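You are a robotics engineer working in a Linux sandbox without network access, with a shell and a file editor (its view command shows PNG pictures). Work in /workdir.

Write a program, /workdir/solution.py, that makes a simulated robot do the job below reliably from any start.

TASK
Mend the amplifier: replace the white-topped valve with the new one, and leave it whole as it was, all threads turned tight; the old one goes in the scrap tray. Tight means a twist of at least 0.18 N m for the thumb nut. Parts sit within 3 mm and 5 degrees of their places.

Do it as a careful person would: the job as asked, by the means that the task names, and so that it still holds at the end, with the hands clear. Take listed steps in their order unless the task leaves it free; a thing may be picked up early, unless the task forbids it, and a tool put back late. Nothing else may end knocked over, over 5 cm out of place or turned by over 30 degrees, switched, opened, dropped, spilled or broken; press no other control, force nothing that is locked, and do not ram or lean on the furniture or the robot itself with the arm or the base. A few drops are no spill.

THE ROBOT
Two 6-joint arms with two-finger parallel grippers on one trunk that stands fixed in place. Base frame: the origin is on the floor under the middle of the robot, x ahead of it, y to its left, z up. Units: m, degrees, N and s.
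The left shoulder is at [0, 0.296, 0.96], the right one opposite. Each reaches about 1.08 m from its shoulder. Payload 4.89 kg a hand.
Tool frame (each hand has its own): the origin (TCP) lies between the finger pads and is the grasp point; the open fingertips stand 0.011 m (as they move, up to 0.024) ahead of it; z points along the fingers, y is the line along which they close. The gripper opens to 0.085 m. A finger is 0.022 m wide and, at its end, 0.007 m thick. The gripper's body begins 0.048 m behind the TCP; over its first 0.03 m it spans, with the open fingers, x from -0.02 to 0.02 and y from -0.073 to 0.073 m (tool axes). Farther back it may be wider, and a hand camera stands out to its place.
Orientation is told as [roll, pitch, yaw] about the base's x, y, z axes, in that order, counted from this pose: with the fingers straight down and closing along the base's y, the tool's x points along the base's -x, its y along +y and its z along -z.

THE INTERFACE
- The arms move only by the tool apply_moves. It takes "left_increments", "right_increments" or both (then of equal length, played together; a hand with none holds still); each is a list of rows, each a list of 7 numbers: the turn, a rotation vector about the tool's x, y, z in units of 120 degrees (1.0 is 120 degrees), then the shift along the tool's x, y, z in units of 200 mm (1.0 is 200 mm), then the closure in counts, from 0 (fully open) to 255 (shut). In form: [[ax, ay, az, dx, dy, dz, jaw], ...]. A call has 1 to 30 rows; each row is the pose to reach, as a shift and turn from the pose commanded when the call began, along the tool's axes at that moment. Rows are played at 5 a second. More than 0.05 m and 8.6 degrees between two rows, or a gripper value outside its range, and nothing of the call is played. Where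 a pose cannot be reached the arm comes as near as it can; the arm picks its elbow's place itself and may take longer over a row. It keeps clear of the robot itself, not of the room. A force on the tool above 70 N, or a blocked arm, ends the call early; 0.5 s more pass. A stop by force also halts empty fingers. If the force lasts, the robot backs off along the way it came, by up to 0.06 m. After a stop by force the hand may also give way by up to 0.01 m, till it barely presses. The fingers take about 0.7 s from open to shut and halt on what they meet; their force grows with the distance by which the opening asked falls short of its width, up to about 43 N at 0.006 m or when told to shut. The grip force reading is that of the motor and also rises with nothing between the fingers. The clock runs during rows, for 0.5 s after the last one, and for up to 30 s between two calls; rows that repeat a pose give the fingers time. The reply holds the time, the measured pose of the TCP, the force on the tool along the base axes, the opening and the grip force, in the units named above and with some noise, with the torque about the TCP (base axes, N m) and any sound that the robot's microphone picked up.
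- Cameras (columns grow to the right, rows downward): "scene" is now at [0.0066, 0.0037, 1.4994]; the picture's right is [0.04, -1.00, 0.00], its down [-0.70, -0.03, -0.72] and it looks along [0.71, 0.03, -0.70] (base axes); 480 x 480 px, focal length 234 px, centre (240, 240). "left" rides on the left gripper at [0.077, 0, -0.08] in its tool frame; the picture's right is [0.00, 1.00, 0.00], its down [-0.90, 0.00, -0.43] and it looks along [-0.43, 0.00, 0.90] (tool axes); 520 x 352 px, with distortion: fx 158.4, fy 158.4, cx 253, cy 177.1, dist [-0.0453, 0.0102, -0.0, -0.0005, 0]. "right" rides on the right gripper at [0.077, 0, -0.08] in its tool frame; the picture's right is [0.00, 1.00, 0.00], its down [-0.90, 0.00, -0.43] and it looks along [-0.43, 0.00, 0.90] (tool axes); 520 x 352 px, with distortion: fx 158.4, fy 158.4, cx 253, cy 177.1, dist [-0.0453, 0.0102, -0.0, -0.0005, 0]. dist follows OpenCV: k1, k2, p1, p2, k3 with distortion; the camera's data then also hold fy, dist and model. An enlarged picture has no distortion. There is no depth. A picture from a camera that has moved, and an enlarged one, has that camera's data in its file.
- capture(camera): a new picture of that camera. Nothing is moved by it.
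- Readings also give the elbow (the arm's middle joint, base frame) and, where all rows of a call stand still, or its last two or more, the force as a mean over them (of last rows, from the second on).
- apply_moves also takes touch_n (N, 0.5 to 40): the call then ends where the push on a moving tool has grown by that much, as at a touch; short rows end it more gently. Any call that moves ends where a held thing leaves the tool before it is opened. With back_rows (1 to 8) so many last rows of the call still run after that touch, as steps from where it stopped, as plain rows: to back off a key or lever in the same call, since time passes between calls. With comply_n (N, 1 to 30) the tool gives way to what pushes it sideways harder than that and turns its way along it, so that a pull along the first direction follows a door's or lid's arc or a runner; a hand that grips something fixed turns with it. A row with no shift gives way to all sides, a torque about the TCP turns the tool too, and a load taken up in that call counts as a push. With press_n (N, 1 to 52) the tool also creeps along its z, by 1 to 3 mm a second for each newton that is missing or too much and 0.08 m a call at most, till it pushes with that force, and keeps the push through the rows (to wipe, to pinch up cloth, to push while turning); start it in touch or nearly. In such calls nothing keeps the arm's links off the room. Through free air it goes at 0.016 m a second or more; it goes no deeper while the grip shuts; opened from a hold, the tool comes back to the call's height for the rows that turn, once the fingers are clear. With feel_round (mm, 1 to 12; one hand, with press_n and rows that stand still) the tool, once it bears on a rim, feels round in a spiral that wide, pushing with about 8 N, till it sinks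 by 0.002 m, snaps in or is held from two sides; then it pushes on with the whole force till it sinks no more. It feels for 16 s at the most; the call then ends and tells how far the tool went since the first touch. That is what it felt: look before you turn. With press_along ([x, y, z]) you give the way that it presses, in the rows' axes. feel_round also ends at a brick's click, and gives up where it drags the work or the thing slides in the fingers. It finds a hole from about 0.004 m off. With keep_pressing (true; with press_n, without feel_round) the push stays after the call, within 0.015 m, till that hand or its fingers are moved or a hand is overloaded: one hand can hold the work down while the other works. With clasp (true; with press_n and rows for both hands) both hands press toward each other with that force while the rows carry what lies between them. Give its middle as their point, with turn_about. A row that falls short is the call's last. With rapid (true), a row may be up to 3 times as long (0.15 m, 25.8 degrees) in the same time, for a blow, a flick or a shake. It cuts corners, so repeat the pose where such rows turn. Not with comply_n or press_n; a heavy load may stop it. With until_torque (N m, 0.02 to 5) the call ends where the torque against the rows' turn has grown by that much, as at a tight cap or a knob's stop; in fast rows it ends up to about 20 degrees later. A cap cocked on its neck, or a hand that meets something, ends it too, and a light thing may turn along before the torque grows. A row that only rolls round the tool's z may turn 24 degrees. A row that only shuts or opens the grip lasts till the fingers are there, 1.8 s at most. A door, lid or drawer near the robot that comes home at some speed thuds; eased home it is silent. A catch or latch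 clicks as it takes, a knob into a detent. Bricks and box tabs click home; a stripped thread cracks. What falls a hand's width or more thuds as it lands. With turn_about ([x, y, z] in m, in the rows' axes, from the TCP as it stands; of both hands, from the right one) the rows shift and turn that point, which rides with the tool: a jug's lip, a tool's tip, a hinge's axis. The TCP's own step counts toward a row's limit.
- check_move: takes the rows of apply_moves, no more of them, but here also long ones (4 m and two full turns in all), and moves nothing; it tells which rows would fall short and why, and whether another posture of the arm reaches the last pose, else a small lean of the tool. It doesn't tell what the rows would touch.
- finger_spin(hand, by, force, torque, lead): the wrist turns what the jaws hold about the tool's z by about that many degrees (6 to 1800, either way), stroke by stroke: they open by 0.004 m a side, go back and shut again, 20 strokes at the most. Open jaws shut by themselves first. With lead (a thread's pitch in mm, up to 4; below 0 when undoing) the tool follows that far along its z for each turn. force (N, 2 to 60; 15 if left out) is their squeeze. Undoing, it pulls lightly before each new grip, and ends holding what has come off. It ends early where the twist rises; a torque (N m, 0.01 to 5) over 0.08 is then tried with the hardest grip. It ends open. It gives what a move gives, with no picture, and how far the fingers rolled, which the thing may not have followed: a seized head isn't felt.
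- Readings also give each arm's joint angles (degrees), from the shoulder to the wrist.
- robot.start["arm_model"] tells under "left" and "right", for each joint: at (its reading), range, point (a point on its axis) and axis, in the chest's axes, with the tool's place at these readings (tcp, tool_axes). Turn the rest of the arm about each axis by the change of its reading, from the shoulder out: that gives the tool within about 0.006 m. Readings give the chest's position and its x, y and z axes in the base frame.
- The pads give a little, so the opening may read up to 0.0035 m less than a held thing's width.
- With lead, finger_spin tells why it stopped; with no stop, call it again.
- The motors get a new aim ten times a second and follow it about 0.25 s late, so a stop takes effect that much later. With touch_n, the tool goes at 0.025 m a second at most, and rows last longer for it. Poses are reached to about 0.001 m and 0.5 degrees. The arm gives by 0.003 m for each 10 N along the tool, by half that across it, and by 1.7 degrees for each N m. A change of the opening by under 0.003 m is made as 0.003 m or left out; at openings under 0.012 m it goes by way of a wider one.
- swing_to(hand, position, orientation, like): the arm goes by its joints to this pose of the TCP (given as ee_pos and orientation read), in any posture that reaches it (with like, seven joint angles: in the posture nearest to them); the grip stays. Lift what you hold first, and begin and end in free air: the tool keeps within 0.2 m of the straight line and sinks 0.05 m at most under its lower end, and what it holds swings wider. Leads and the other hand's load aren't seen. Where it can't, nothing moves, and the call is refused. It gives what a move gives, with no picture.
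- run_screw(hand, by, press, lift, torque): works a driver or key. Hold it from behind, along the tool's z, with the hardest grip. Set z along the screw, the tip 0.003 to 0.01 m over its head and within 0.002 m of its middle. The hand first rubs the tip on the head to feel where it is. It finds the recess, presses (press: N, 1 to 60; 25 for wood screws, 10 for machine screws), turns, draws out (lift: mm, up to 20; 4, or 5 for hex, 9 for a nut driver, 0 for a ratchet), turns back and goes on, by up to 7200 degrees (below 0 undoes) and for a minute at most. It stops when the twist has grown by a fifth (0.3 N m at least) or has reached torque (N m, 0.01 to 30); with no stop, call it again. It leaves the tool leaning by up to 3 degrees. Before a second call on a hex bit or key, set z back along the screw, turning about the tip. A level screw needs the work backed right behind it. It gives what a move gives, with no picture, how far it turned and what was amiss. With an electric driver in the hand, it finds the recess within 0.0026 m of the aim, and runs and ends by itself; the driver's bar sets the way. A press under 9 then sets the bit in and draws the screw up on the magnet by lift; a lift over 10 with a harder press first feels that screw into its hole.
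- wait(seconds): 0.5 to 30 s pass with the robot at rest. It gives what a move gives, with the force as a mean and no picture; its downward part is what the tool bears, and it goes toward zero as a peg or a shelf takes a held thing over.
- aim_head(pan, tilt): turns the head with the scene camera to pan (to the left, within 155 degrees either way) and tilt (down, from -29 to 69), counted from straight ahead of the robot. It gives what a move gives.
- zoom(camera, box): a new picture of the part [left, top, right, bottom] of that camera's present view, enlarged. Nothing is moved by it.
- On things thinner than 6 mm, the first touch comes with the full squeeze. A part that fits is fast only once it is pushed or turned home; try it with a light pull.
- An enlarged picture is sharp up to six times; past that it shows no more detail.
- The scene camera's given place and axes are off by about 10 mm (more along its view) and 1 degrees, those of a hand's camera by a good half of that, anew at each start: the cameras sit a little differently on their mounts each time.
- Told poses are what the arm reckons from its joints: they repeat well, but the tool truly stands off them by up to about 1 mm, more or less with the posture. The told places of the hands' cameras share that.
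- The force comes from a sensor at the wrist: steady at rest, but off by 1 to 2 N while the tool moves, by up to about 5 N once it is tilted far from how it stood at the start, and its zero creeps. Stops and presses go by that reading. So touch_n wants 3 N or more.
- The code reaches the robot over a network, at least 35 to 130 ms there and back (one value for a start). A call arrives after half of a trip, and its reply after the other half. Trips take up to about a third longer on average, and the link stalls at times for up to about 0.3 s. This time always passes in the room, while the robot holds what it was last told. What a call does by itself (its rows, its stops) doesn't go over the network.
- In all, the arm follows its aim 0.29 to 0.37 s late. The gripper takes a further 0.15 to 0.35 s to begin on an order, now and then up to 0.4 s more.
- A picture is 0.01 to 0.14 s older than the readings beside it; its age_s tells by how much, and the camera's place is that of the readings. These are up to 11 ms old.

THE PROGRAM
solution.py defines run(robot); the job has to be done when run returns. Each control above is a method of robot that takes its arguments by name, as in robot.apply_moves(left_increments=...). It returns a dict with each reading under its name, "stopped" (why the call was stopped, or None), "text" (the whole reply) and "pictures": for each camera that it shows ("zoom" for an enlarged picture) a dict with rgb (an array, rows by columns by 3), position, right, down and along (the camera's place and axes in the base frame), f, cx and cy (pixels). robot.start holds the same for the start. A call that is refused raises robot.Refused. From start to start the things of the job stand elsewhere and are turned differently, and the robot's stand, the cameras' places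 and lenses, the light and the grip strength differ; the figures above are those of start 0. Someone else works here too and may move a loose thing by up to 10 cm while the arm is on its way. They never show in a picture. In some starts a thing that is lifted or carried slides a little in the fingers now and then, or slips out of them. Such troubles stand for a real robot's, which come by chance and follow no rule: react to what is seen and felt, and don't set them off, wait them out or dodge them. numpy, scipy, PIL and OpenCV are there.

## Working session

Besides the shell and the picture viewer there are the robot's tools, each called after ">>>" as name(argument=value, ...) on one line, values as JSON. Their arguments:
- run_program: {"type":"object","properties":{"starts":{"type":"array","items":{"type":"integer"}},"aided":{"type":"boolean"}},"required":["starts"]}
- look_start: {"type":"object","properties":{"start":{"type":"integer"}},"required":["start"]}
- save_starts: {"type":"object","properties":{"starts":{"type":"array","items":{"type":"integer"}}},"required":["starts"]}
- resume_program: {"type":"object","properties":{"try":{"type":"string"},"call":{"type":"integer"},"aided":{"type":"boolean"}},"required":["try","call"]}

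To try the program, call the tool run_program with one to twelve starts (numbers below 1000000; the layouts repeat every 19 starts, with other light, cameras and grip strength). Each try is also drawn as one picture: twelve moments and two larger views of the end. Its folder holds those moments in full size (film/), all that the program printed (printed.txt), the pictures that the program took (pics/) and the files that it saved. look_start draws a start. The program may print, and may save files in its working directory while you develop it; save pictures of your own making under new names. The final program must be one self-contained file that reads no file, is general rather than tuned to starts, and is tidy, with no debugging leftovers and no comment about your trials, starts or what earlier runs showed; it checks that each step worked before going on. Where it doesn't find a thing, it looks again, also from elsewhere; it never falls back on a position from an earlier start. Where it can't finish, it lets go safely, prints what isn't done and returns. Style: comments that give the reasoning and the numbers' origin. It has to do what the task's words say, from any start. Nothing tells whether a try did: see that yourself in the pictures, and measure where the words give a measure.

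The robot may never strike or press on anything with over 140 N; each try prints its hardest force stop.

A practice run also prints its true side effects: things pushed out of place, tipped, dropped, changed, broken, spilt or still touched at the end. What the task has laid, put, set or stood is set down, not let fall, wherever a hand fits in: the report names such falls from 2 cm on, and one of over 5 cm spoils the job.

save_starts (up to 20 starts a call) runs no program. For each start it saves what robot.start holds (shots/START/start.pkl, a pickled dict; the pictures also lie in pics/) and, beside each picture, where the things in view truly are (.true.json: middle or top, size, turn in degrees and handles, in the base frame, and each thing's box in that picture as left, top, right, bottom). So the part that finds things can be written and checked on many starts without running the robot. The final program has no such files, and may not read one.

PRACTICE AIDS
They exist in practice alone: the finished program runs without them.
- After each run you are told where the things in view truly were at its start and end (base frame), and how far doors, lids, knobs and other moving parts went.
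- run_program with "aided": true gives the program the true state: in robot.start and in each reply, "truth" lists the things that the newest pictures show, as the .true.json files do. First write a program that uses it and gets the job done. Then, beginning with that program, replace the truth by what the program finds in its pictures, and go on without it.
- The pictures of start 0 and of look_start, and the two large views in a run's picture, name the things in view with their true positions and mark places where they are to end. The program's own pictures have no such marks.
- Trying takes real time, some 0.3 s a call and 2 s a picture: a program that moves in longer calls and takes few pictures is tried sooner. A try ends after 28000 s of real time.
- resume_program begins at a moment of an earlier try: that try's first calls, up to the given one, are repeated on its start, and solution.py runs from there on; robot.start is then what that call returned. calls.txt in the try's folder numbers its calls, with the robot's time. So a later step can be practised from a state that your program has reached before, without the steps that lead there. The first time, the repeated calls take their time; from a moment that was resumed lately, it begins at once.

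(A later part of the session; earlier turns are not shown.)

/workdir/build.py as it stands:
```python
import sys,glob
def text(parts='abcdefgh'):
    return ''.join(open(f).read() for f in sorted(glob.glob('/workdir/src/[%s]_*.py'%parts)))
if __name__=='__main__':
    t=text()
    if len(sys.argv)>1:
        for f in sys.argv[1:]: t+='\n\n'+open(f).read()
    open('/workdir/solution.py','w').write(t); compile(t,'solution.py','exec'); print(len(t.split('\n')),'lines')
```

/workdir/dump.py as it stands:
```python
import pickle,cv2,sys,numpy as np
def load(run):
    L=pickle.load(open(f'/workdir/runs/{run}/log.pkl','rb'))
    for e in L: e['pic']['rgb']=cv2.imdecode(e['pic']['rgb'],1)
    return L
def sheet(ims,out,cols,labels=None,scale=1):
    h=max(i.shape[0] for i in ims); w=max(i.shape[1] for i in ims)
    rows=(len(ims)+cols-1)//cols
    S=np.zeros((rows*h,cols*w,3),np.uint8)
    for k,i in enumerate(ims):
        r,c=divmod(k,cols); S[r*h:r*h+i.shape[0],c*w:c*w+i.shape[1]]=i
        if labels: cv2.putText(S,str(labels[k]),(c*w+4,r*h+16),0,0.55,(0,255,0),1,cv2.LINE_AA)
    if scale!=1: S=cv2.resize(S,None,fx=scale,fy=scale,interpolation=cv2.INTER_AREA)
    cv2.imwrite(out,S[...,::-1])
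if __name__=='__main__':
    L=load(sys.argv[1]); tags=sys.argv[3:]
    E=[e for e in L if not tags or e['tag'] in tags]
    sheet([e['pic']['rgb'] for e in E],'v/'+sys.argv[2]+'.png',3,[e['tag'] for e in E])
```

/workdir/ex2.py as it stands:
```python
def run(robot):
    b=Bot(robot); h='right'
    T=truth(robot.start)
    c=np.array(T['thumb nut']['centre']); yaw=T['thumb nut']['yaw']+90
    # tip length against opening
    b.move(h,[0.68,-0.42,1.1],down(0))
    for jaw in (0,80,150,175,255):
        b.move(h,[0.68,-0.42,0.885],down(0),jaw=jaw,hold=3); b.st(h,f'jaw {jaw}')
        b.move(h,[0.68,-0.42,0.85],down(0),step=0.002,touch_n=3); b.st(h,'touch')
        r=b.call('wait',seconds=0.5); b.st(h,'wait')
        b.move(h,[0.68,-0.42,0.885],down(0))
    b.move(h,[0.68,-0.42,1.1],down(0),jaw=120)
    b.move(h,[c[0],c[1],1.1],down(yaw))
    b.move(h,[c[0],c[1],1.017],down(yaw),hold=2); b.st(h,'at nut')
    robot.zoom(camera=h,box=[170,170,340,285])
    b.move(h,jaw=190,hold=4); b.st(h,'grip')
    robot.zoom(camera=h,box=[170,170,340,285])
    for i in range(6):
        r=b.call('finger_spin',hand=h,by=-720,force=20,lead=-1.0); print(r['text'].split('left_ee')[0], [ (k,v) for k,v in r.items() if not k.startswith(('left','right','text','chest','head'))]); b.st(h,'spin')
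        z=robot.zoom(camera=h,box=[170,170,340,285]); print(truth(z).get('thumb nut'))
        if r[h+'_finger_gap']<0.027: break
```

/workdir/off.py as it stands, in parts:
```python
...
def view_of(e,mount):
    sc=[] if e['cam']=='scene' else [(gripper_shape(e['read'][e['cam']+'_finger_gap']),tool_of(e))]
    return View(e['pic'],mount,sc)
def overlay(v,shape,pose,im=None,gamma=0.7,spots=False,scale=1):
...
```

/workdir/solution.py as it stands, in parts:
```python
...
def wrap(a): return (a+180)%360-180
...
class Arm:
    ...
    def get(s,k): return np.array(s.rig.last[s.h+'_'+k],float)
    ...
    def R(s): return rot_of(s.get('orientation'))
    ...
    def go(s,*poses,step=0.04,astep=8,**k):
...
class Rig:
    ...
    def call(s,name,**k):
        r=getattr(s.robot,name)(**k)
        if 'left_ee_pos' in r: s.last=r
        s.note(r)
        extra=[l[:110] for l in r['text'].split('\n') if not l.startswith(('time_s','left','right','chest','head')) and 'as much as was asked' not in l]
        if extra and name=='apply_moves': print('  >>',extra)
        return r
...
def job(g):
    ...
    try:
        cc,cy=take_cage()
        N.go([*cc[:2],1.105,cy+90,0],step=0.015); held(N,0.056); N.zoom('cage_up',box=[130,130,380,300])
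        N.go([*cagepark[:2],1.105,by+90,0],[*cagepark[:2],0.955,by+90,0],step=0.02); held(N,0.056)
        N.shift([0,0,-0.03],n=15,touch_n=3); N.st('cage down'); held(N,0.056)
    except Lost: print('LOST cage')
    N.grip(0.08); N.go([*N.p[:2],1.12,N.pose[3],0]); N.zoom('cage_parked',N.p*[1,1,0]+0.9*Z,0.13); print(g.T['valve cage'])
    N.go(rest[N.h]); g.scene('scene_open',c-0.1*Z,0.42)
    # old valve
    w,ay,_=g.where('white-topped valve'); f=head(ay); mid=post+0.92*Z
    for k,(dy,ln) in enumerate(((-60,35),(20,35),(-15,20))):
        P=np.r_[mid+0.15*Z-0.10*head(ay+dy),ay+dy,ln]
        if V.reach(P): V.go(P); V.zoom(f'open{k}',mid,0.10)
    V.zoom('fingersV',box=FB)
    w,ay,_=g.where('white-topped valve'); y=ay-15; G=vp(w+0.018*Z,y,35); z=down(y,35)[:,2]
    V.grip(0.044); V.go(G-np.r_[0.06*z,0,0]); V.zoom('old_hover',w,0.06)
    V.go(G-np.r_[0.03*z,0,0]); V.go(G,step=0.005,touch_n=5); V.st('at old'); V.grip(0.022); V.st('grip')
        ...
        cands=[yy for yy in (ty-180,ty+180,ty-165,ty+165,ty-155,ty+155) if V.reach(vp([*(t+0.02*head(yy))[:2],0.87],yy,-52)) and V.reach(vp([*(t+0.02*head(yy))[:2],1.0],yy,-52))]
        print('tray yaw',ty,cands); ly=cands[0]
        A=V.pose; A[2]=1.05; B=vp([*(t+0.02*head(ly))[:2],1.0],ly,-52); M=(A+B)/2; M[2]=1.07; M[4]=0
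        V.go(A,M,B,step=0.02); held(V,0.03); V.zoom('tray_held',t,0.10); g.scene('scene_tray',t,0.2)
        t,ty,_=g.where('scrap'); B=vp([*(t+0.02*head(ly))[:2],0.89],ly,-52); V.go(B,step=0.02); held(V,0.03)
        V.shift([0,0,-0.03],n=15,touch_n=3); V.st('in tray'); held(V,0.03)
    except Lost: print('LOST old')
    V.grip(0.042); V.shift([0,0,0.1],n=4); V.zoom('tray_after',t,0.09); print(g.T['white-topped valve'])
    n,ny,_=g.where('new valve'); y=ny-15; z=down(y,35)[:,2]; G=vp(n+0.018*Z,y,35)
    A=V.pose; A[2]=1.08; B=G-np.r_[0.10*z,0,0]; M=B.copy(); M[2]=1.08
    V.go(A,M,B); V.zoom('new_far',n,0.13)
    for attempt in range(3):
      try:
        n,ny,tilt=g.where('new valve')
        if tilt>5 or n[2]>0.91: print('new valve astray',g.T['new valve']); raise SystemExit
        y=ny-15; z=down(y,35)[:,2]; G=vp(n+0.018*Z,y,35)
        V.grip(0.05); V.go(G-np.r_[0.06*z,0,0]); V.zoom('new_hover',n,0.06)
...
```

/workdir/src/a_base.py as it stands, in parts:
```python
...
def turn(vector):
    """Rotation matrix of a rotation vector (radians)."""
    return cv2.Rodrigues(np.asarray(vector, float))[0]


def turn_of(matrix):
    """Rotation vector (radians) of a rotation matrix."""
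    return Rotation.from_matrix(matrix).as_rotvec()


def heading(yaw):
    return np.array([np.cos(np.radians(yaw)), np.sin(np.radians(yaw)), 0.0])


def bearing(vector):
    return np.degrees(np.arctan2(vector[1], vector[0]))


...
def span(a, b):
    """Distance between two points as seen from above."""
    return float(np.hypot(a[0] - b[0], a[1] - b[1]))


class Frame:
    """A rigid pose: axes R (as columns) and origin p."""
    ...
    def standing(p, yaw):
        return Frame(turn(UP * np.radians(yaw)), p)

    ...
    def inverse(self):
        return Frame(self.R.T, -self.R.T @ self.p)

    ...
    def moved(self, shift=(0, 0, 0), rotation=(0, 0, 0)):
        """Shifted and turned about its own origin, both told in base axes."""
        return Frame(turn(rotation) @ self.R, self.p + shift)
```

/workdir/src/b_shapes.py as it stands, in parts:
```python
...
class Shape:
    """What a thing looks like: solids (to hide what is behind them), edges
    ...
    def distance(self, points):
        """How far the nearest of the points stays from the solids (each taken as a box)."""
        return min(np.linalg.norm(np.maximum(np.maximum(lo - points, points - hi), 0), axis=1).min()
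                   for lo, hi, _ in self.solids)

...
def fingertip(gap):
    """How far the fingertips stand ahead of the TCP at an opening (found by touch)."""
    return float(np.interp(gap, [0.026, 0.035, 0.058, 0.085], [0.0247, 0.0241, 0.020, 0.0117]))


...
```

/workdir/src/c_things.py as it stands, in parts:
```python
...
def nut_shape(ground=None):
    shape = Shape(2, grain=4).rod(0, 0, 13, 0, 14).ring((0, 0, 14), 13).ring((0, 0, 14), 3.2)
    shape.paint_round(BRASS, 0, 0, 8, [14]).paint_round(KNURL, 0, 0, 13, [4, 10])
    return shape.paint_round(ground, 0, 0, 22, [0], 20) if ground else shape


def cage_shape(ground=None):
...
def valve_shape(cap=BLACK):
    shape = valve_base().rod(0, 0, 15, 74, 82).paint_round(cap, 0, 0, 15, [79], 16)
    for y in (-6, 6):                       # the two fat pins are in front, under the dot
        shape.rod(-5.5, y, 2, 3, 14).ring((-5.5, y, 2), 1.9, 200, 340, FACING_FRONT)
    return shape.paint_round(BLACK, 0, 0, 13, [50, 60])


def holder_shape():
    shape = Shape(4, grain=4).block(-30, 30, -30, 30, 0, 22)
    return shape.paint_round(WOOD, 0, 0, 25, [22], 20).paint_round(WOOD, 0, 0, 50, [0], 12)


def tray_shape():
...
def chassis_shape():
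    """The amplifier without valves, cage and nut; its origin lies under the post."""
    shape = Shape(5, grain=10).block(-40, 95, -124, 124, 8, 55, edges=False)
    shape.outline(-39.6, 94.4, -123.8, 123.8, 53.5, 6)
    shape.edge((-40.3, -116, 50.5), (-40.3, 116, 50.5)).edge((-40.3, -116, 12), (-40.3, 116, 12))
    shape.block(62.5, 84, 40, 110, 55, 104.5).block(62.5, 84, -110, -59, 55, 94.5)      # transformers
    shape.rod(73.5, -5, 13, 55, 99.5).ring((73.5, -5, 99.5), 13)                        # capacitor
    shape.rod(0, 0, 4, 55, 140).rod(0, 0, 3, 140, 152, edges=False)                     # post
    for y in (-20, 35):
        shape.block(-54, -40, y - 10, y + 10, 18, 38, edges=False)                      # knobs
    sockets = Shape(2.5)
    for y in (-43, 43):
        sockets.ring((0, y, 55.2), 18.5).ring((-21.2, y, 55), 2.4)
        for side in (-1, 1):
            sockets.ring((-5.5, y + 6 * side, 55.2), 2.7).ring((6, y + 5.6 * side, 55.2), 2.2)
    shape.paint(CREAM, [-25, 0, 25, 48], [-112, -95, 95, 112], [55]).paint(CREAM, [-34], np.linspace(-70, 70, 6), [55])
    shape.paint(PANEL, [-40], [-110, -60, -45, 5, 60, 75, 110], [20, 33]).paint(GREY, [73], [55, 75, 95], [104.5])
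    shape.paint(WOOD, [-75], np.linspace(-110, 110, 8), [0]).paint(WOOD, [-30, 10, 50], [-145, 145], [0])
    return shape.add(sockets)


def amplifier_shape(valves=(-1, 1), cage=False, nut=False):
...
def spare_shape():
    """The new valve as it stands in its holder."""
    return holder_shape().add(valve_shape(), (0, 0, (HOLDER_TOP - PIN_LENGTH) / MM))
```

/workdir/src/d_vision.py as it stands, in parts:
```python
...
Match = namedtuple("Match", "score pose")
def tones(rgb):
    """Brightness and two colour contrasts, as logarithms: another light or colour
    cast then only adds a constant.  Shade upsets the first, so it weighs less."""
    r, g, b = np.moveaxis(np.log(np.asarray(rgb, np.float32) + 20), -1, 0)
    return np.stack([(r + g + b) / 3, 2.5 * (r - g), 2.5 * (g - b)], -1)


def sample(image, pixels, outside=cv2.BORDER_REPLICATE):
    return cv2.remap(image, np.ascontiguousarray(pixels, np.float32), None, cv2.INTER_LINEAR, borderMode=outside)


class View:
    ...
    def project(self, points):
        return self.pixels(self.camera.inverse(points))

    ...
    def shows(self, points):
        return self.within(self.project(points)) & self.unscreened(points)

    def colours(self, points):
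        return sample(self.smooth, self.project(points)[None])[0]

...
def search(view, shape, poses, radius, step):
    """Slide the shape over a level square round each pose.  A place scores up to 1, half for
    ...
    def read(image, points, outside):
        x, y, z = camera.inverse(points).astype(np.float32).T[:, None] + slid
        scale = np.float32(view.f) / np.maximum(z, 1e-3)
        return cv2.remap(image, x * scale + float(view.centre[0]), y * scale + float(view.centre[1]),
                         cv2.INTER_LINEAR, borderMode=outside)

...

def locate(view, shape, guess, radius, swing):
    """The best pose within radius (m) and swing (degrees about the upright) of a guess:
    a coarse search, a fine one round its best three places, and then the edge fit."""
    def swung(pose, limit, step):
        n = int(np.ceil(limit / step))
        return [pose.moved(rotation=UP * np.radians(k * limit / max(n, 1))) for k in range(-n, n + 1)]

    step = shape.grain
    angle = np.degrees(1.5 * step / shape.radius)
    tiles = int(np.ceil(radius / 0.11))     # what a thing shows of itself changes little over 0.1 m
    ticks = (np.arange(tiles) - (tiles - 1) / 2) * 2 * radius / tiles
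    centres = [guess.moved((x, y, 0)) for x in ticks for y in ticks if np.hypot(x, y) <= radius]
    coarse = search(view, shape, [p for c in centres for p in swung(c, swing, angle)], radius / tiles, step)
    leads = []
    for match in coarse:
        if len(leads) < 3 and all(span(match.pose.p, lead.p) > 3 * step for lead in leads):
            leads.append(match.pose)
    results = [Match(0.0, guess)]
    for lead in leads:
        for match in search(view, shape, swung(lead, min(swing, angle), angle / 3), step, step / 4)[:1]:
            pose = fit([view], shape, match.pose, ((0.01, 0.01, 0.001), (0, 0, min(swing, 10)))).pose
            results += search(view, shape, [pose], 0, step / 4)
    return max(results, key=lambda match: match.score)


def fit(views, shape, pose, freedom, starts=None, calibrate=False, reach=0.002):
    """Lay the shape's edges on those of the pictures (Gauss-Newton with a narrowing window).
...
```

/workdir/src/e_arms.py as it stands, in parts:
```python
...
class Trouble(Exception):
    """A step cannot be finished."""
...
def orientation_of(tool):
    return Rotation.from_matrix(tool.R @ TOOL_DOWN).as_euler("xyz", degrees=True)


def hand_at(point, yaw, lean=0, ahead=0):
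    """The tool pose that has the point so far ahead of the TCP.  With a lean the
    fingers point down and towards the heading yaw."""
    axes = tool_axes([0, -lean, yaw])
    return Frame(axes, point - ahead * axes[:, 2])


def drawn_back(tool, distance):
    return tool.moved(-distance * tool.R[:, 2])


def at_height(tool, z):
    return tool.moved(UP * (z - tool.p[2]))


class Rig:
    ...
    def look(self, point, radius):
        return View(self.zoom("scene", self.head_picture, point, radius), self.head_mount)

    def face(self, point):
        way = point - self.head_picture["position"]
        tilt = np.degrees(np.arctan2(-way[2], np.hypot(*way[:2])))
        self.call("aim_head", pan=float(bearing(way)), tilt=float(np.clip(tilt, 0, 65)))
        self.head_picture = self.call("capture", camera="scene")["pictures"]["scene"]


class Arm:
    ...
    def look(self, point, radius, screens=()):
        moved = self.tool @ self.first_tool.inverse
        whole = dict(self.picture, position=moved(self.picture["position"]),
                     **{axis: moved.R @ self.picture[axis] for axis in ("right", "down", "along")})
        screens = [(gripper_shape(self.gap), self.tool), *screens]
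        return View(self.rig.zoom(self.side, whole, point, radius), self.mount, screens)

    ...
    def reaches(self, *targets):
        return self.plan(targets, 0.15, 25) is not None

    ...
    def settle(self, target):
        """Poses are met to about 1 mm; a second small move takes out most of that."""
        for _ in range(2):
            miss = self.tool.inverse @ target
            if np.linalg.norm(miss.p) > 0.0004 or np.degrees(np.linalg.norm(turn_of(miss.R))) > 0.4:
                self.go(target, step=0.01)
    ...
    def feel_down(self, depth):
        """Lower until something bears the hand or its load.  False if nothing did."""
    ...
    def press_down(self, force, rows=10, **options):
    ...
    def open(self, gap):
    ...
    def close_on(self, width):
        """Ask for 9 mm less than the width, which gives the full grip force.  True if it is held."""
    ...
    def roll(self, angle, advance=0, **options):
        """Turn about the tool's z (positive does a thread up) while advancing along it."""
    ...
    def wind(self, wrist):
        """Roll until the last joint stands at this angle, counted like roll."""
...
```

```bash
cd /workdir; cat > src/f_job.py <<'E'


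# ---------------------------------------------------------------- the job

Place = namedtuple("Place", "shape pose")

BENCH_GUESS = 0.85          # a workbench's usual height; the true one is felt on the cage's top
TRAVEL = 0.21               # TCP over the bench: the fingertips pass 30 mm over the nut
REST = {"left": (0.40, 0.38, 1.22), "right": (0.40, -0.50, 1.22)}    # out of each other's way
SURE = 0.4                  # match score: true poses reach 0.5 to 0.9, chance ones about 0.3

NUT_GRIP = fingertip(NUT_WIDTH) + 0.002     # TCP over the nut's foot: 2 mm under the fingertips
CAGE_GRIP = CAGE_HEIGHT - 0.008             # the pads then cover the whole band under the cage's top
CAGE_CARRY = POST_TOP + 0.015 + CAGE_GRIP   # its rim passes 15 mm over the post
VALVE_GRIP = 0.064          # the pinch over the pins' tips: on the straight part of the glass
VALVE_LEAN = 35             # the camera then sees the valve's pins and key dot
VALVE_SKEW = 15             # the hand is turned this far away from the post
PINCH = 0.010               # the pads' middle lies this far ahead of the TCP

STROKE, PITCH = 310, 0.001  # the wrist rolls 175 degrees each way; the post is threaded M6 x 1
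TIGHT = 0.30                # N m: well over the 0.18 asked, given 0.03 of noise in the reading


def hull(gap):
    """Points on the outside of the fingers, knuckles, body and camera, in the tool frame."""
    tip, half = fingertip(gap), gap / 2
    levels = [(0.011, half, tip), (0.011, half + 0.008, tip), (0.011, half + 0.016, tip - 0.02),
              (0.018, half + 0.022, tip - 0.045), (0.02, half + 0.032, -0.05), (0.03, 0.03, -0.08), (0.03, 0.03, -0.14)]
    points = [(i * x, j * y, z) for x, y, z in levels for i in (-1, 0, 1) for j in (-1, 1)]
    return np.array(points + [(x, y, z) for x in (0.06, 0.10) for y in (-0.025, 0.025) for z in (-0.065, -0.11)])


class Job:
    def __init__(self, robot):
        self.rig, self.bench = Rig(robot), BENCH_GUESS
        self.places = {}                    # everything that stands about, by name
        self.valves, self.caged = [-1, 1], True
        self.top_hand, self.valve_hand = self.rig.right, self.rig.left

    def steps(self):
        return [("find the amplifier, the new valve and the tray", self.survey),
                ("take off the thumb nut", self.take_off_nut),
                ("take off the cage", self.take_off_cage),
                ("put the white-topped valve in the tray", self.scrap_old_valve),
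                ("fit the new valve", self.fit_new_valve),
                ("put the cage back", self.put_cage_back),
                ("put the nut back and tighten it", self.put_nut_back)]

    # ---- where things are

    def on_amplifier(self, x=0.0, y=0.0, z=0.0):
        return self.places["amplifier"].pose @ Frame(np.eye(3), (x, y, z))

    def update_amplifier(self, nut=False):
        self.places["amplifier"] = Place(amplifier_shape(self.valves, self.caged, nut), self.on_amplifier())

    def others(self, name):
        return [place for other, place in self.places.items() if other != name]

    def see(self, arm, name, radius=0.008, swing=3, screens=()):
        """Look for a thing where it was last seen, and note where it is.  False if it is not there."""
        shape, pose = self.places[name]
        view = arm.look(pose(shape.middle), 0.85 * shape.radius + radius + 0.015, [*self.others(name), *screens])
        match = locate(view, shape, pose, radius, swing)
        if match.score > SURE:
            self.places[name] = Place(shape, match.pose)
        return match.score > SURE

    def overlook(self, arm, point, yaw):
        """Hold the camera 0.3 m over a point, by the first of several ways that the arm can."""
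        for back, lean in ((0.03, 0), (0.10, 15), (0.17, 30)):
            for way in (yaw, bearing(point - arm.pivots[0])):
                tool = hand_at(np.r_[point[:2], self.bench + 0.25] - back * heading(way), way, lean)
                if arm.reaches(tool):
                    return self.travel(arm, tool)
        raise Trouble(f"the {arm.side} camera cannot be brought over {np.round(point, 2)}")

    def find_again(self, arm, name):
        """For a thing that is not where it was: look round that place, then over the whole bench."""
        shape, pose = self.places[name]
        self.overlook(arm, pose.p, pose.yaw)
        if self.see(arm, name, 0.13, 40):
            return
        self.rest(arm)
        self.rig.face(pose.p)
        match = locate(self.rig.look(pose.p, 0.45), shape, pose, 0.4, 180)
        self.places[name] = Place(shape, match.pose)
        self.overlook(arm, match.pose.p, pose.yaw)
        if not self.see(arm, name, 0.04, 180):
            raise Trouble(f"the {name} is not to be seen")

    def watch(self, arm, name, **options):
        """True if the thing still is where it was; otherwise it is found again."""
        if self.see(arm, name, **options):
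            return True
        self.find_again(arm, name)
        return False

    def in_hand(self, arm, shape, expected, view):
        """Where the held thing sits in the fingers, as a pose in the tool frame.
        It may have slid down by up to 15 mm or swung about the pads."""
        tool = arm.tool
        pivot = tool @ Frame(np.eye(3), (0, 0, PINCH))
        guesses = [(pivot @ Frame(turn((0, np.radians(swing), 0)), (0, 0, -PINCH)) @ expected).moved(-UP * slide)
                   for swing in (0, -6, 6) for slide in np.arange(-0.002, 0.016, 0.002)]
        matches = search(view, shape, guesses, 0.004, 0.001)
        if not matches:
            return None
        pose = fit([view], shape, matches[0].pose, (0.004, 2)).pose
        return tool.inverse @ pose if judge(view, shape, pose) > SURE else None

    # ---- moving about

    def travel(self, arm, *targets, height=TRAVEL, step=0.04):
        """Straight up, across, and down to the first target."""
        over = self.bench + height
        way = [at_height(tool, over) for tool in (arm.tool, targets[0]) if tool.p[2] < over - 0.005]
        arm.go(*way, *targets, step=step)

    def rest(self, arm):
        self.travel(arm, hand_at(np.array(REST[arm.side]), 0))

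    def room_for(self, tool, gap, name):
        """How far the hand would stay from everything but the named thing."""
        points = tool(hull(gap))
        return min(shape.distance(pose.inverse(points)) for shape, pose in self.others(name))

    def best_grasp(self, arm, name, grasps, gap, hover):
        """The first grasp that is in reach and leaves 8 mm of room, or else the roomiest."""
        for k in sorted(range(len(grasps)), key=lambda k: -min(self.room_for(grasps[k], gap, name), 0.008)):
            above = drawn_back(grasps[k], hover)
            if arm.reaches(at_height(above, self.bench + TRAVEL), above, grasps[k]):
                return k
        raise Trouble(f"the {arm.side} hand does not reach the {name}")

    def pick(self, arm, name, grasps_of, width, gap, hover=0.06):
        """Take hold of a thing.  It is looked at from above and again from between the open
        fingers, since it may have been moved meanwhile.  Returns its pose in the tool frame."""
        for _ in range(6):
            k = self.best_grasp(arm, name, grasps_of(self.places[name].pose), gap, hover)

            def grasp():
                return grasps_of(self.places[name].pose)[k]

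            aim = grasp()
            arm.open(gap)
            self.approach(arm, drawn_back(aim, hover))
            if not self.watch(arm, name, radius=0.015, swing=6) or span(aim.p, grasp().p) > 0.008:
                continue
            aim = grasp()
            arm.go(drawn_back(aim, hover - 0.01))
            if not arm.go(aim, step=0.005, touch_n=5) and self.see(arm, name) and span(aim.p, grasp().p) < 0.004:
                arm.settle(grasp())
                if arm.close_on(width):
                    return arm.tool.inverse @ self.places[name].pose
                arm.open(gap)
            arm.go(drawn_back(arm.tool, hover), step=0.015)
        raise Trouble(f"the {name} could not be gripped")

    def approach(self, arm, tool):
        if span(arm.tool.p, tool.p) < 0.03 and np.linalg.norm(turn_of(arm.tool.R.T @ tool.R)) < 0.3:
            arm.go(tool, step=0.02)
        else:
            self.travel(arm, tool)

    def set_down(self, arm, held, pose, gap):
        """Lower the held thing onto its place until that bears it, let go, and draw back."""
        arm.go(pose.moved(0.02 * UP) @ held.inverse, step=0.02)
        if not arm.feel_down(0.03):
            raise Trouble("nothing bears what is being set down")
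        pose = arm.tool @ held
        arm.open(gap)
        arm.lift(0.06, step=0.015)
        return Frame.standing(np.r_[pose.p[:2], self.bench], pose.yaw)

    # ---- looking the job over

    def survey(self):
        """The head camera gives rough places; a hand camera then measures the amplifier."""
        amplifier = amplifier_shape(cage=True, nut=True)
        for way in (self.rig.readings["head pan, tilt"][0], 0, 50, -50):
            guess = Frame.standing(0.65 * heading(way) + self.bench * UP, way)
            if self.places:
                self.rig.face(guess.p)
            rough = locate(self.rig.look(guess.p, 0.7), amplifier, guess, 0.5, 90).pose
            match = locate(self.rig.look(rough(amplifier.middle), 0.2), amplifier, rough, 0.03, 10)
            self.places["amplifier"] = Place(amplifier, match.pose)
            for arm in (self.rig.left, self.rig.right):
                self.rest(arm)
            if match.score > SURE:
                break
        else:
            raise Trouble("the amplifier is not to be seen")

        post = self.on_amplifier(z=CAGE_CARRY + 0.01)
        if not self.top_hand.reaches(hand_at(post.p, post.yaw)):
            self.top_hand = self.rig.left
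        self.calibrate(self.top_hand, [(0, 0, 0.27, 0), (-70, 0, 0.25, 0), (90, 0, 0.24, 0), (0, 0.12, 0.22, 35)])
        fit([self.rig.look(post.p, 0.25)], amplifier, self.on_amplifier(), (0, 0), [match.pose], calibrate=True)
        for name, shape, swing in (("tray", tray_shape(), 90), ("new valve", spare_shape(), 44)):
            self.places[name] = self.spot(name, shape, swing)
        self.choose_spots()

    def spot(self, name, shape, swing):
        """Find a thing near the amplifier with the head camera: in one wide picture
        first, then with the head turned to either side."""
        amplifier = self.on_amplifier()
        for side, radius in ((0, 0.55), (0.3, 0.3), (-0.3, 0.3)):
            guess = self.on_amplifier(y=side)
            if side:
                self.rig.face(guess.p)
            rough = locate(self.rig.look(guess.p, radius), shape, guess, radius, swing).pose
            view = self.rig.look(rough(shape.middle), shape.radius + 0.05)
            match = locate(view, shape, Frame.standing(rough.p, amplifier.yaw), 0.015, swing)
            if match.score > SURE:
                return Place(shape, match.pose)
        raise Trouble(f"the {name} is not to be seen")

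    def calibrate(self, arm, stations):
        """Find how the camera really sits on the hand, from several views of the amplifier.
        A station is: yaw from the amplifier's, distance back from the post, height, lean."""
        shape, views, starts = self.places["amplifier"].shape, [], []
        for yaw, back, height, lean in stations:
            pose = self.on_amplifier()
            tool = hand_at(pose.p + height * UP - back * heading(pose.yaw + yaw), pose.yaw + yaw, lean)
            if not arm.reaches(tool):
                continue
            self.travel(arm, tool)
            view = arm.look(pose((0.015, 0, 0.08)), 0.12)
            match = locate(view, shape, pose, 0.018 if views else 0.05, 4 if views else 12)
            if match.score > SURE:
                views, starts = views + [view], starts + [match.pose]
                self.places["amplifier"] = Place(shape, match.pose)
        if len(views) < 2:
            raise Trouble(f"the {arm.side} camera does not see the amplifier")
        pose = Frame.standing(np.r_[starts[0].p[:2], self.bench], starts[0].yaw)
        pose = fit(views, shape, pose, ((0.02, 0.02, 0.002), (0, 0, 10)), starts, calibrate=True).pose
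        self.places["amplifier"], arm.calibrated = Place(shape, pose), True
        self.bench = pose.p[2]

    def choose_spots(self):
        """Choose where the cage and the nut will wait: on bare wood, well away from its edges,
        near the amplifier, within reach, and not where the valves will be carried."""
        arm, amplifier, cell = self.top_hand, self.on_amplifier(), 0.005
        self.overlook(arm, amplifier.p, amplifier.yaw)
        view = arm.look(amplifier.p, 1.0, self.places.values())
        ticks = np.arange(-100, 101) * cell
        local = np.stack(np.meshgrid(ticks, ticks, [0.0], indexing="ij"), -1)[:, :, 0]
        points = amplifier(local.reshape(-1, 3))
        tone = tones(sample(view.smooth, view.project(points).reshape(201, 201, 2)))
        shown = view.shows(points).reshape(201, 201)
        beside = shown & (np.abs(local[..., 0]) < 0.08) & (np.abs(local[..., 1]) < 0.22)
        unlike = np.abs(tone - np.median(tone[beside], axis=0)) / (0.9, 0.35, 0.45)    # shade and grain stay under 1
        bare = cv2.medianBlur((shown & (unlike.max(-1) < 1)).astype(np.uint8), 3)
        margin = cv2.distanceTransform(bare, cv2.DIST_L2, 5) * cell
        for x, y, _ in (amplifier.inverse(self.places[name].pose.p) for name in ("tray", "new valve")):
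            for t in np.linspace(0.3, 1, 8):
                margin = np.minimum(margin, np.hypot(local[..., 0] - t * x, local[..., 1] - t * y) - 0.07)

        def best(room, yaws, height, hand_yaw):
            """room(yaw) maps the distance to the nearest obstacle; more than 7 cm is of no use."""
            options = [(np.hypot(*local[i, j, :2]) + abs(yaw) / 2000 - 3 * min(free[i, j], 0.07), i, j, yaw)
                       for yaw in yaws for free in [room(yaw)] for i, j in 3 * np.argwhere(free[::3, ::3] > 0.02)]
            for _, i, j, yaw in sorted(options)[:400]:
                pose = amplifier @ Frame.standing(local[i, j], yaw)
                if arm.reaches(hand_at(pose.p + height * UP, pose.yaw + hand_yaw)):
                    return pose
            raise Trouble("there is no free place on the bench")

        def room_for_cage(yaw):
            shifts = [np.round(along * heading(yaw + 90)[:2] / cell).astype(int) for along in (-0.06, 0, 0.06)]
            return np.min([np.roll(margin, shift, (0, 1)) for shift in shifts], 0) - CAGE_WIDTH / 2

        self.cage_spot = best(room_for_cage, range(-45, 46, 15), CAGE_CARRY + 0.01, 90)
        from_cage = np.abs(self.cage_spot.inverse(points)[:, :2]) - (CAGE_WIDTH / 2, 0.078)
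        from_cage = np.linalg.norm(np.maximum(from_cage, 0), axis=1).reshape(201, 201)
        self.nut_spot = best(lambda yaw: np.minimum(margin, from_cage) - NUT_WIDTH / 2, [0], TRAVEL, 0)

    # ---- the thumb nut

    def nut_grasps(self, pose):
        yaw = self.on_amplifier().yaw
        return [hand_at(pose.p + NUT_GRIP * UP, yaw + d) for d in (0, 30, -30, 60, -60, 90, -90, 135, -135)]

    def stand_round_nut(self, arm, post):
        """Stand the open fingers round the nut on the post, at a height felt on the cage's top."""
        arm.open(0.042)
        tool = hand_at(post.p + (fingertip(0.042) + 0.008) * UP, post.yaw)
        arm.go(tool, step=0.005, touch_n=5)
        arm.settle(tool)
        if not arm.feel_down(0.016):
            raise Trouble("the cage's top is not where it was seen")
        top = arm.tool.p[2] - fingertip(arm.gap)
        if abs(top - post.p[2]) > 0.004:
            raise Trouble("the fingers do not get round the nut")
        arm.go(at_height(tool, top + NUT_GRIP))
        return top

    def stroke_start(self, arm, centre, wrist):
        """Wind the open hand back, and bring it onto the post's axis again."""
        arm.open(NUT_WIDTH + 0.011)
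        arm.wind(wrist)
        arm.settle(hand_at(centre, orientation_of(arm.tool)[2]))

    def is_threaded(self, arm):
        """Pull lightly: a nut on its thread holds the hand, a free one comes along."""
        before = arm.tool
        held = arm.lift(0.010, step=0.002, touch_n=4)
        return held and arm.tool.p[2] - before.p[2] < 0.005

    def take_off_nut(self):
        arm = self.top_hand
        arm.open(0.042)
        for _ in range(4):
            post = self.on_amplifier(z=CHASSIS_TOP + CAGE_HEIGHT)
            self.travel(arm, hand_at(post.p + 0.06 * UP, post.yaw))
            view = arm.look(post.p, 0.05)
            match = locate(view, nut_shape(GREY), post, 0.008, 0)
            if match.score > SURE:
                break
            self.find_again(arm, "amplifier")
        else:
            raise Trouble("the nut is not to be seen on the cage")
        top = self.stand_round_nut(arm, match.pose)
        self.bench = top - CHASSIS_TOP - CAGE_HEIGHT
        centre = np.r_[match.pose.p[:2], top + NUT_GRIP]
        self.post = self.on_amplifier().inverse(match.pose.p)

        try:
            for _ in range(14):             # about 7 turns, 9 strokes, bring it off
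                self.stroke_start(arm, centre, STROKE / 2)
                if not arm.close_on(NUT_WIDTH):
                    raise Trouble("the nut is not between the fingers")
                arm.roll(-STROKE, -PITCH * STROKE / 360)
                if not self.is_threaded(arm):
                    break
            else:
                raise Trouble("the nut does not come off")
            self.update_amplifier()
            self.carry_nut_away(arm, top)
        except Slipped:
            self.update_amplifier()
            self.find_fallen_nut(arm)

    def carry_nut_away(self, arm, top):
        yaw = orientation_of(arm.tool)[2]
        over = hand_at(self.nut_spot.p + TRAVEL * UP, yaw)
        arm.go(at_height(arm.tool, top + 0.05), step=0.01)
        arm.go(at_height(over, top + 0.05), step=0.02)
        self.places["nut"] = Place(nut_shape(WOOD), self.nut_spot)
        grasps = self.nut_grasps(self.nut_spot)
        grasp = grasps[self.best_grasp(arm, "nut", grasps, 0.042, 0.06)]
        arm.go(at_height(grasp, top + 0.05))
        pose = self.set_down(arm, grasp.inverse @ self.nut_spot, self.nut_spot, 0.042)
        self.places["nut"] = Place(nut_shape(WOOD), pose)

    def find_fallen_nut(self, arm):
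        raise Trouble("nut fell")

    def put_nut_back(self):
        arm = self.top_hand
        for _ in range(5):
            try:
                if self.start_nut(arm):
                    break
            except Slipped:
                self.find_fallen_nut(arm)
        else:
            raise Trouble("the nut does not take the thread")
        self.run_nut_down(arm)

    def start_nut(self, arm):
        """Bring the nut to the post and give it a first turn.  True if the thread took."""
        held = self.pick(arm, "nut", self.nut_grasps, NUT_WIDTH, 0.046)
        del self.places["nut"]
        post = self.on_amplifier(*self.post[:2], POST_TOP)
        over = hand_at(post.p + (NUT_GRIP + 0.02) * UP, post.yaw)
        self.travel(arm, over, height=over.p[2] - self.bench, step=0.02)
        self.see(arm, "amplifier", screens=[(nut_shape(), arm.tool @ held)])
        post = self.on_amplifier(*self.post[:2], POST_TOP)
        for _ in range(3):
            arm.wind(-STROKE / 2)
            seen = self.in_hand(arm, nut_shape(), held, arm.look(arm.tool(held.p), 0.03))
            offset = (seen or held).p
            tool = hand_at(post.p, orientation_of(arm.tool)[2])
            tool = tool.moved(0.004 * UP - tool.R @ offset)
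            arm.go(tool, step=0.005)
            arm.settle(tool)
            arm.feel_down(0.014)
            arm.roll(STROKE, press_n=4, until_torque=0.2, turn_about=[*offset[:2].tolist(), 0])
            if self.is_threaded(arm):
                return True
            arm.lift(0.01)
        raise Trouble("the nut does not take the thread")

    def run_nut_down(self, arm):
        post = self.on_amplifier(*self.post[:2], CHASSIS_TOP + CAGE_HEIGHT)
        centre = np.r_[post.p[:2], self.bench + CHASSIS_TOP + CAGE_HEIGHT + NUT_GRIP + 0.0005]
        for _ in range(14):
            self.stroke_start(arm, centre, -STROKE / 2)
            if not arm.close_on(NUT_WIDTH):
                raise Trouble("the nut is not between the fingers")
            if arm.roll(STROKE, PITCH * STROKE / 360, until_torque=0.2):
                self.stroke_start(arm, centre, -60)
                reply = self.rig.call("finger_spin", hand=arm.side, by=240, torque=TIGHT, lead=PITCH / MM)
                arm.jaw = (0.0853 - arm.gap) / 0.000336
                if reply["stopped"]:
                    break
        arm.open(0.046)
        arm.lift(0.05)
        self.update_amplifier(nut=True)
        self.see(arm, "amplifier")
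        self.rest(arm)

    # ---- the cage

    def cage_grasps(self, pose):
        return [hand_at(pose.p + CAGE_GRIP * UP, pose.yaw + d) for d in (90, -90)]

    def take_off_cage(self):
        arm = self.top_hand
        self.caged = False
        self.update_amplifier()
        self.places["cage"] = Place(cage_shape(), self.on_amplifier(z=CHASSIS_TOP))
        held = self.pick(arm, "cage", self.cage_grasps, CAGE_WIDTH, 0.08, hover=0.07)
        try:
            arm.go(at_height(arm.tool, self.bench + CAGE_CARRY), step=0.012)
            arm.go(at_height(self.cage_spot @ held.inverse, self.bench + CAGE_CARRY), step=0.02)
            self.places["cage"] = Place(cage_shape(WOOD), self.set_down(arm, held, self.cage_spot, 0.08))
        except Slipped:
            self.find_fallen_cage(arm)
        self.rest(arm)

    def find_fallen_cage(self, arm):
        raise Trouble("cage fell")

    def put_cage_back(self):
        arm = self.top_hand
        for _ in range(5):
            try:
                if self.seat_cage(arm):
                    return
            except Slipped:
                self.find_fallen_cage(arm)
        raise Trouble("the cage does not go onto its pins")

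    def seat_cage(self, arm):
        held = self.pick(arm, "cage", self.cage_grasps, CAGE_WIDTH, 0.08, hover=0.07)
        del self.places["cage"]
        shape = cage_shape()
        self.travel(arm, self.on_amplifier(z=POST_TOP + 0.015) @ held.inverse, height=CAGE_CARRY, step=0.02)
        for height in (POST_TOP + 0.012, CHASSIS_TOP + 0.018):
            held = self.in_hand(arm, shape, held, arm.look(arm.tool.p, 0.06)) or held
            self.see(arm, "amplifier", screens=[(shape, arm.tool @ held)])
            tool = self.on_amplifier(z=height) @ held.inverse
            arm.go(tool, step=0.005, touch_n=5)
        arm.settle(tool)
        arm.feel_down(0.025)
        arm.press_down(8)
        arm.lift(0.002)
        arm.open(0.08)
        arm.lift(0.07, step=0.015)
        self.caged = True
        self.update_amplifier()
        return self.see(arm, "amplifier")

    # ---- the valves

    def valve_grasps(self, pose, foot=0.0):
        return [hand_at(pose((0, 0, foot + VALVE_GRIP)), pose.yaw - self.side * VALVE_SKEW, VALVE_LEAN, PINCH)]

    def seat(self, lift=0.0):
        """The pose of a valve that is home in the old one's socket."""
        return self.on_amplifier(0, self.side * SOCKET_Y, CHASSIS_TOP - PIN_LENGTH + lift)

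    def scrap_old_valve(self):
        arm = self.valve_hand
        stations = [(-15, 0.10, 0.22, 20), (-60, 0.10, 0.22, 35), (20, 0.10, 0.22, 35), (-15, 0.09, 0.17, 35)]
        if not arm.calibrated:
            self.calibrate(arm, stations)
        else:
            self.overlook(arm, self.on_amplifier().p, self.on_amplifier().yaw)
            self.watch(arm, "amplifier")
        view = arm.look(self.on_amplifier(z=0.1).p, 0.08)
        caps = {side: view.colours(self.on_amplifier(0, side * SOCKET_Y, 0.122)(valve_cap_points())) for side in (-1, 1)}
        self.side = max(caps, key=lambda side: np.median(caps[side]))
        self.valves.remove(self.side)
        self.update_amplifier()
        self.places["old valve"] = Place(valve_shape(WHITE), self.seat())
        self.see(arm, "amplifier")
        held = self.pick(arm, "old valve", self.valve_grasps, GLASS_WIDTH, 0.044)
        del self.places["old valve"]
        arm.lift(0.034, step=0.003)
        self.lay_in_tray(arm, held)

    def lay_in_tray(self, arm, held):
        """Turn the valve level and lay it down lengthwise, so that it does not fall over."""
        def laying(skew):
            tray = self.places["tray"].pose
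            point = tray.p + (VALVE_GRIP - VALVE_HEIGHT / 2) * heading(tray.yaw + skew) + (TRAY_FLOOR + 0.016) * UP
            return hand_at(point, tray.yaw + skew, VALVE_LEAN - 87, PINCH)

        for _ in range(4):
            for skew in (180, 0, 170, 190, 10, -10, 160, 200, 20, -20):
                over = at_height(laying(skew), self.bench + 0.17)
                between = hand_at(np.r_[(arm.tool.p + over.p)[:2] / 2, self.bench + 0.22], orientation_of(arm.tool)[2])
                way = [at_height(arm.tool, self.bench + 0.2), between, over]
                if arm.reaches(*way, laying(skew)):
                    break
            else:
                raise Trouble("the tray is out of reach")
            arm.go(*way, step=0.025)
            load = [(valve_shape(), arm.tool @ held)]
            if not self.see(arm, "tray", 0.02, 6, load) and not self.see(arm, "tray", 0.13, 30, load):
                continue
            arm.go(laying(skew).moved(0.04 * UP), step=0.02)
            if self.see(arm, "tray", screens=[(valve_shape(), arm.tool @ held)]):
                break
        else:
            raise Trouble("the tray is not to be seen")
        arm.feel_down(0.05)
        arm.open(0.044)
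        arm.lift(0.1, step=0.02)
        self.see(arm, "tray")

    def fit_new_valve(self):
        arm, shape, foot = self.valve_hand, valve_shape(), HOLDER_TOP - PIN_LENGTH
        held = self.pick(arm, "new valve", lambda pose: self.valve_grasps(pose, foot), GLASS_WIDTH, 0.05)
        held = held @ Frame(np.eye(3), foot * UP)
        self.places["holder"] = Place(holder_shape(), self.places.pop("new valve").pose)
        arm.lift(0.025, step=0.005)
        way = [self.on_amplifier(-0.01, 0.17 * self.side, CHASSIS_TOP + 0.022), self.seat(PIN_LENGTH + 0.022)]
        arm.go(at_height(arm.tool, (way[0] @ held.inverse).p[2]), *(pose @ held.inverse for pose in way), step=0.02)
        for attempt in range(4):
            for lift in (PIN_LENGTH + 0.008, PIN_LENGTH + 0.003):
                held = self.in_hand(arm, shape, held, arm.look((arm.tool @ held)((0, 0, 0.02)), 0.04)) or held
                self.see(arm, "amplifier", screens=[(shape, arm.tool @ held)])
                tool = self.seat(lift) @ held.inverse
                arm.go(tool, step=0.005)
                arm.settle(tool)
            arm.feel_down(0.02)
            arm.press_down(24, rows=14)
            held = self.in_hand(arm, shape, held, arm.look(self.seat(0.02).p, 0.04)) or held
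            if (arm.tool @ held).p[2] - self.seat().p[2] < 0.002:
                break
            arm.go(self.seat(PIN_LENGTH + 0.012) @ held.inverse, step=0.003)
        else:
            raise Trouble("the new valve does not go into the socket")
        arm.lift(0.003)
        arm.open(0.044)
        arm.go(drawn_back(arm.tool, 0.07), step=0.015)
        self.valves.append(self.side)
        self.update_amplifier()
        self.see(arm, "amplifier")
        self.rest(arm)


def valve_cap_points():
    return np.array([(x, y, 0) for x in (-0.007, 0, 0.007) for y in (-0.007, 0, 0.007)])


def run(robot):
    job = Job(robot)
    steps = job.steps()
    for k, (_, step) in enumerate(steps):
        try:
            step()
        except (Trouble, Slipped) as trouble:
            print(f"Stopped, because {trouble}. Not done: {'; '.join(name for name, _ in steps[k:])}.")
            return
    print("The amplifier is mended.")
E
python3 - <<'E'
p='/workdir/src/d_vision.py'; s=open(p).read()
s=s.replace('''            results += search(view, shape, [pose], 0, step / 4)
''','''            results.append(Match(judge(view, shape, pose), pose))
''')
s=s.replace('''def locate(''','''def judge(view, shape, pose):
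    """The score of one pose."""
    return max([0.0] + [match.score for match in search(view, shape, [pose], 0, 0.001)])


def locate(''')
open(p,'w').write(s)
E
cat > dev.py <<'E'
# ======== development wrapper
import pickle as _pk, traceback as _tb, time as _time
_LOG=[]; _T={}; _last={}
def _fmt(a,n=1): return '['+' '.join(f'{x:.{n}f}' for x in np.ravel(a))+']'
def _stack(): return '/'.join(f.name for f in _tb.extract_stack()[:-2] if f.name in vars(Job) and f.name not in('steps',))
def _note(*a):
    _LOG.append(dict(kind='note',text=' '.join(map(str,a)),t=_last.get('time_s')))
class _Proxy:
    def __init__(s,robot): s._r=robot; s.start=robot.start; s.Refused=robot.Refused; s._take(robot.start)
    def _take(s,r):
        for t in r.get('truth',[]): _T[t['name']]=t
        if 'left_ee_pos' in r: _last.update({k:v for k,v in r.items() if k not in('pictures','truth','text','arm_model')})
    def __getattr__(s,name):
        def f(**k):
            r=getattr(s._r,name)(**k); s._take(r)
            if name in('zoom','capture'):
                pic=dict(list(r['pictures'].values())[0]); pic['rgb']=cv2.imencode('.jpg',pic['rgb'],[cv2.IMWRITE_JPEG_QUALITY,97,cv2.IMWRITE_JPEG_SAMPLING_FACTOR,cv2.IMWRITE_JPEG_SAMPLING_FACTOR_444])[1]
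                _LOG.append(dict(kind='pic',tag=_stack(),cam=k['camera'],pic=pic,read=dict(_last),truth=dict(_T),t=_last.get('time_s')))
            else:
                h='left' if ('left_increments' in k or k.get('hand')=='left') else 'right'
                extra=[l[:160] for l in r['text'].split('\n') if not l.startswith(('time_s','left','right','chest','head'))]
                rows=k.get(h+'_increments')
                _LOG.append(dict(kind='move',name=name,tag=_stack(),hand=h,opts={a:b for a,b in k.items() if 'incr' not in a},rows=rows and (len(rows),rows[-1]),read=dict(_last),extra=extra,stopped=r['stopped'],t=_last.get('time_s')))
                if any('heard' in l or 'left the tool' in l or 'blocked' in l or '70' in l for l in extra) or name=='finger_spin': print(_last['time_s'],_stack(),extra)
            return r
        return f
def _wrapfit():
    global locate, fit
    _loc,_fit,_inh=locate,fit,Job.in_hand
    def rec(kind,view,shape,pose,score,**k):
        _LOG.append(dict(kind=kind,tag=_stack(),f=view.f,c=view.centre,mount=view.mount.copy(),R=pose.R,p=pose.p,score=score,shape=dict(vars(shape)),screens=[(dict(vars(a)),b.R,b.p) for a,b in view.screens[1:]],t=_last.get('time_s'),**k))
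    def loc(view,shape,guess,radius,swing,*a,**k):
        m=_loc(view,shape,guess,radius,swing,*a,**k); rec('locate',view,shape,m.pose,m.score,guess=(guess.R,guess.p),radius=radius,swing=swing); return m
    def inh(self,arm,shape,expected,view,*a,**k):
        r=_inh(self,arm,shape,expected,view,*a,**k); pose=arm.tool@(r or expected)
        rec('inhand',view,shape,pose,judge(view,shape,pose),ok=r is not None,guess=((arm.tool@expected).R,(arm.tool@expected).p)); return r
    locate=loc; Job.in_hand=inh
_run=run
def run(robot):
    _wrapfit()
    try: _run(_Proxy(robot))
    except Exception: _tb.print_exc(file=__import__('sys').stdout)
    finally: _pk.dump(_LOG,open('log.pkl','wb'))
    print('time',_last.get('time_s'))
E
cat > show.py <<'E'
exec(open('/workdir/off.py').read())
import glob
def rundir(r):
    return sorted(glob.glob(f'/workdir/runs/*{r}'))[-1] if not r.startswith('/') else r
def loadlog(r):
    L=pickle.load(open(rundir(r)+'/log.pkl','rb')); pic=None
    for i,e in enumerate(L):
        e['i']=i
        if e['kind']=='pic': e['pic']['rgb']=cv2.imdecode(e['pic']['rgb'],1); pic=e
        if e['kind'] in('locate','inhand'): e['src']=pic
    return L
def shp(d):
    s=Shape(1); s.__dict__.update(d); return s
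def viewfor(e):
    v=view_of(e['src'],e['mount']); v.screens+=[(shp(a),Frame(R,p)) for a,R,p in e['screens']]; return v
def fmt(a,n=1): return '['+' '.join(f'{x:.{n}f}' for x in np.ravel(a))+']'
def nearest(e):
    pose=Frame(e['R'],e['p']); best=None
    for n,t in e['src']['truth'].items():
        if n=='guitar amplifier': c=np.array(t['centre'])-0.021*heading(t['yaw']+90); c[2]=.85
        elif 'centre' in t: c=np.array(t['centre']); c[2]=t['foot_top_z'][0] if t['tilt']<10 else c[2]
        else: c=np.array([*t['top'][:2],.85])
        d=np.linalg.norm(c-pose.p)
        if best is None or d<best[0]: best=(d,n,(pose.p-c)*1000,wrap(pose.yaw-t['yaw']-90),t.get('tilt'))
    return f'{best[1][:8]} err{fmt(best[2])} {best[3]:.1f} tt{best[4]}' if best else ''
def line(e):
    if e['kind']=='move':
        r=e['read'];h=e['hand']; o={k:v for k,v in e['opts'].items() if k not in('press_along','turn_about')}
        return f"{e['i']} {e['t']} {e['tag'].split('/',1)[-1][-38:]} {h[0]} n{e['rows'][0] if e['rows'] else e['name']} {fmt(np.array(r[h+'_ee_pos'])*1000)} {fmt(r[h+'_orientation'])} F{fmt(r[h+'_ft_force'])} Tz{r[h+'_ft_torque'][2]} g{r[h+'_finger_gap']*1000:.1f}/{r[h+'_gripper_force']:.0f} {o or ''} {'STOP' if e['stopped'] else ''} {[x for x in e['extra'] if 'heard' in x or 'left the' in x] or ''}"
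    if e['kind'] in('locate','inhand'):
        pose=Frame(e['R'],e['p']); g=Frame(*e['guess'])
        return f"{e['i']} {e['t']} {e['tag'][-48:]} {e['kind'][:3].upper()} {e['src']['cam'][0]} r{e.get('radius','')} s={e['score']:.2f} d{fmt((pose.p-g.p)*1000)} {wrap(pose.yaw-g.yaw):.1f} tilt{pose.tilt:.1f} {nearest(e)}"
    if e['kind']=='note': return f"{e['i']} {e['t']} NOTE {e['text']}"
def draw(E,out='v/a.png',cols=4,spots=False):
    ims=[overlay(viewfor(e),shp(e['shape']),Frame(e['R'],e['p']),spots=spots) if e['kind']!='pic' else e['pic']['rgb'] for e in E]
    ims=[cv2.resize(i,(352,352),interpolation=cv2.INTER_AREA) if i.shape[0]==480 else i for i in ims]
    sheet(ims,'/workdir/'+out,cols,[f"{e['i']} {e['tag'][-30:]} {e.get('score',0):.2f}" for e in E],0.9 if cols>3 else 1)
if __name__=='__main__':
    L=loadlog(sys.argv[1]); mode=sys.argv[2]
    if mode=='pics': draw([L[int(i)] for i in sys.argv[3:]],cols=4 if len(sys.argv)>12 else 3)
    else:
        a,b=(int(sys.argv[3]),int(sys.argv[4])) if len(sys.argv)>3 else (0,10**6)
        for e in L[a:b]:
            if e['kind']!='pic' and (mode=='all' or (mode=='see')==(e['kind']!='move')): print(line(e))
E
python3 build.py dev.py; python3 -m pyflakes solution.py 2>&1 | head
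```

```text
1362 lines
python3.13: No module named pyflakes
```

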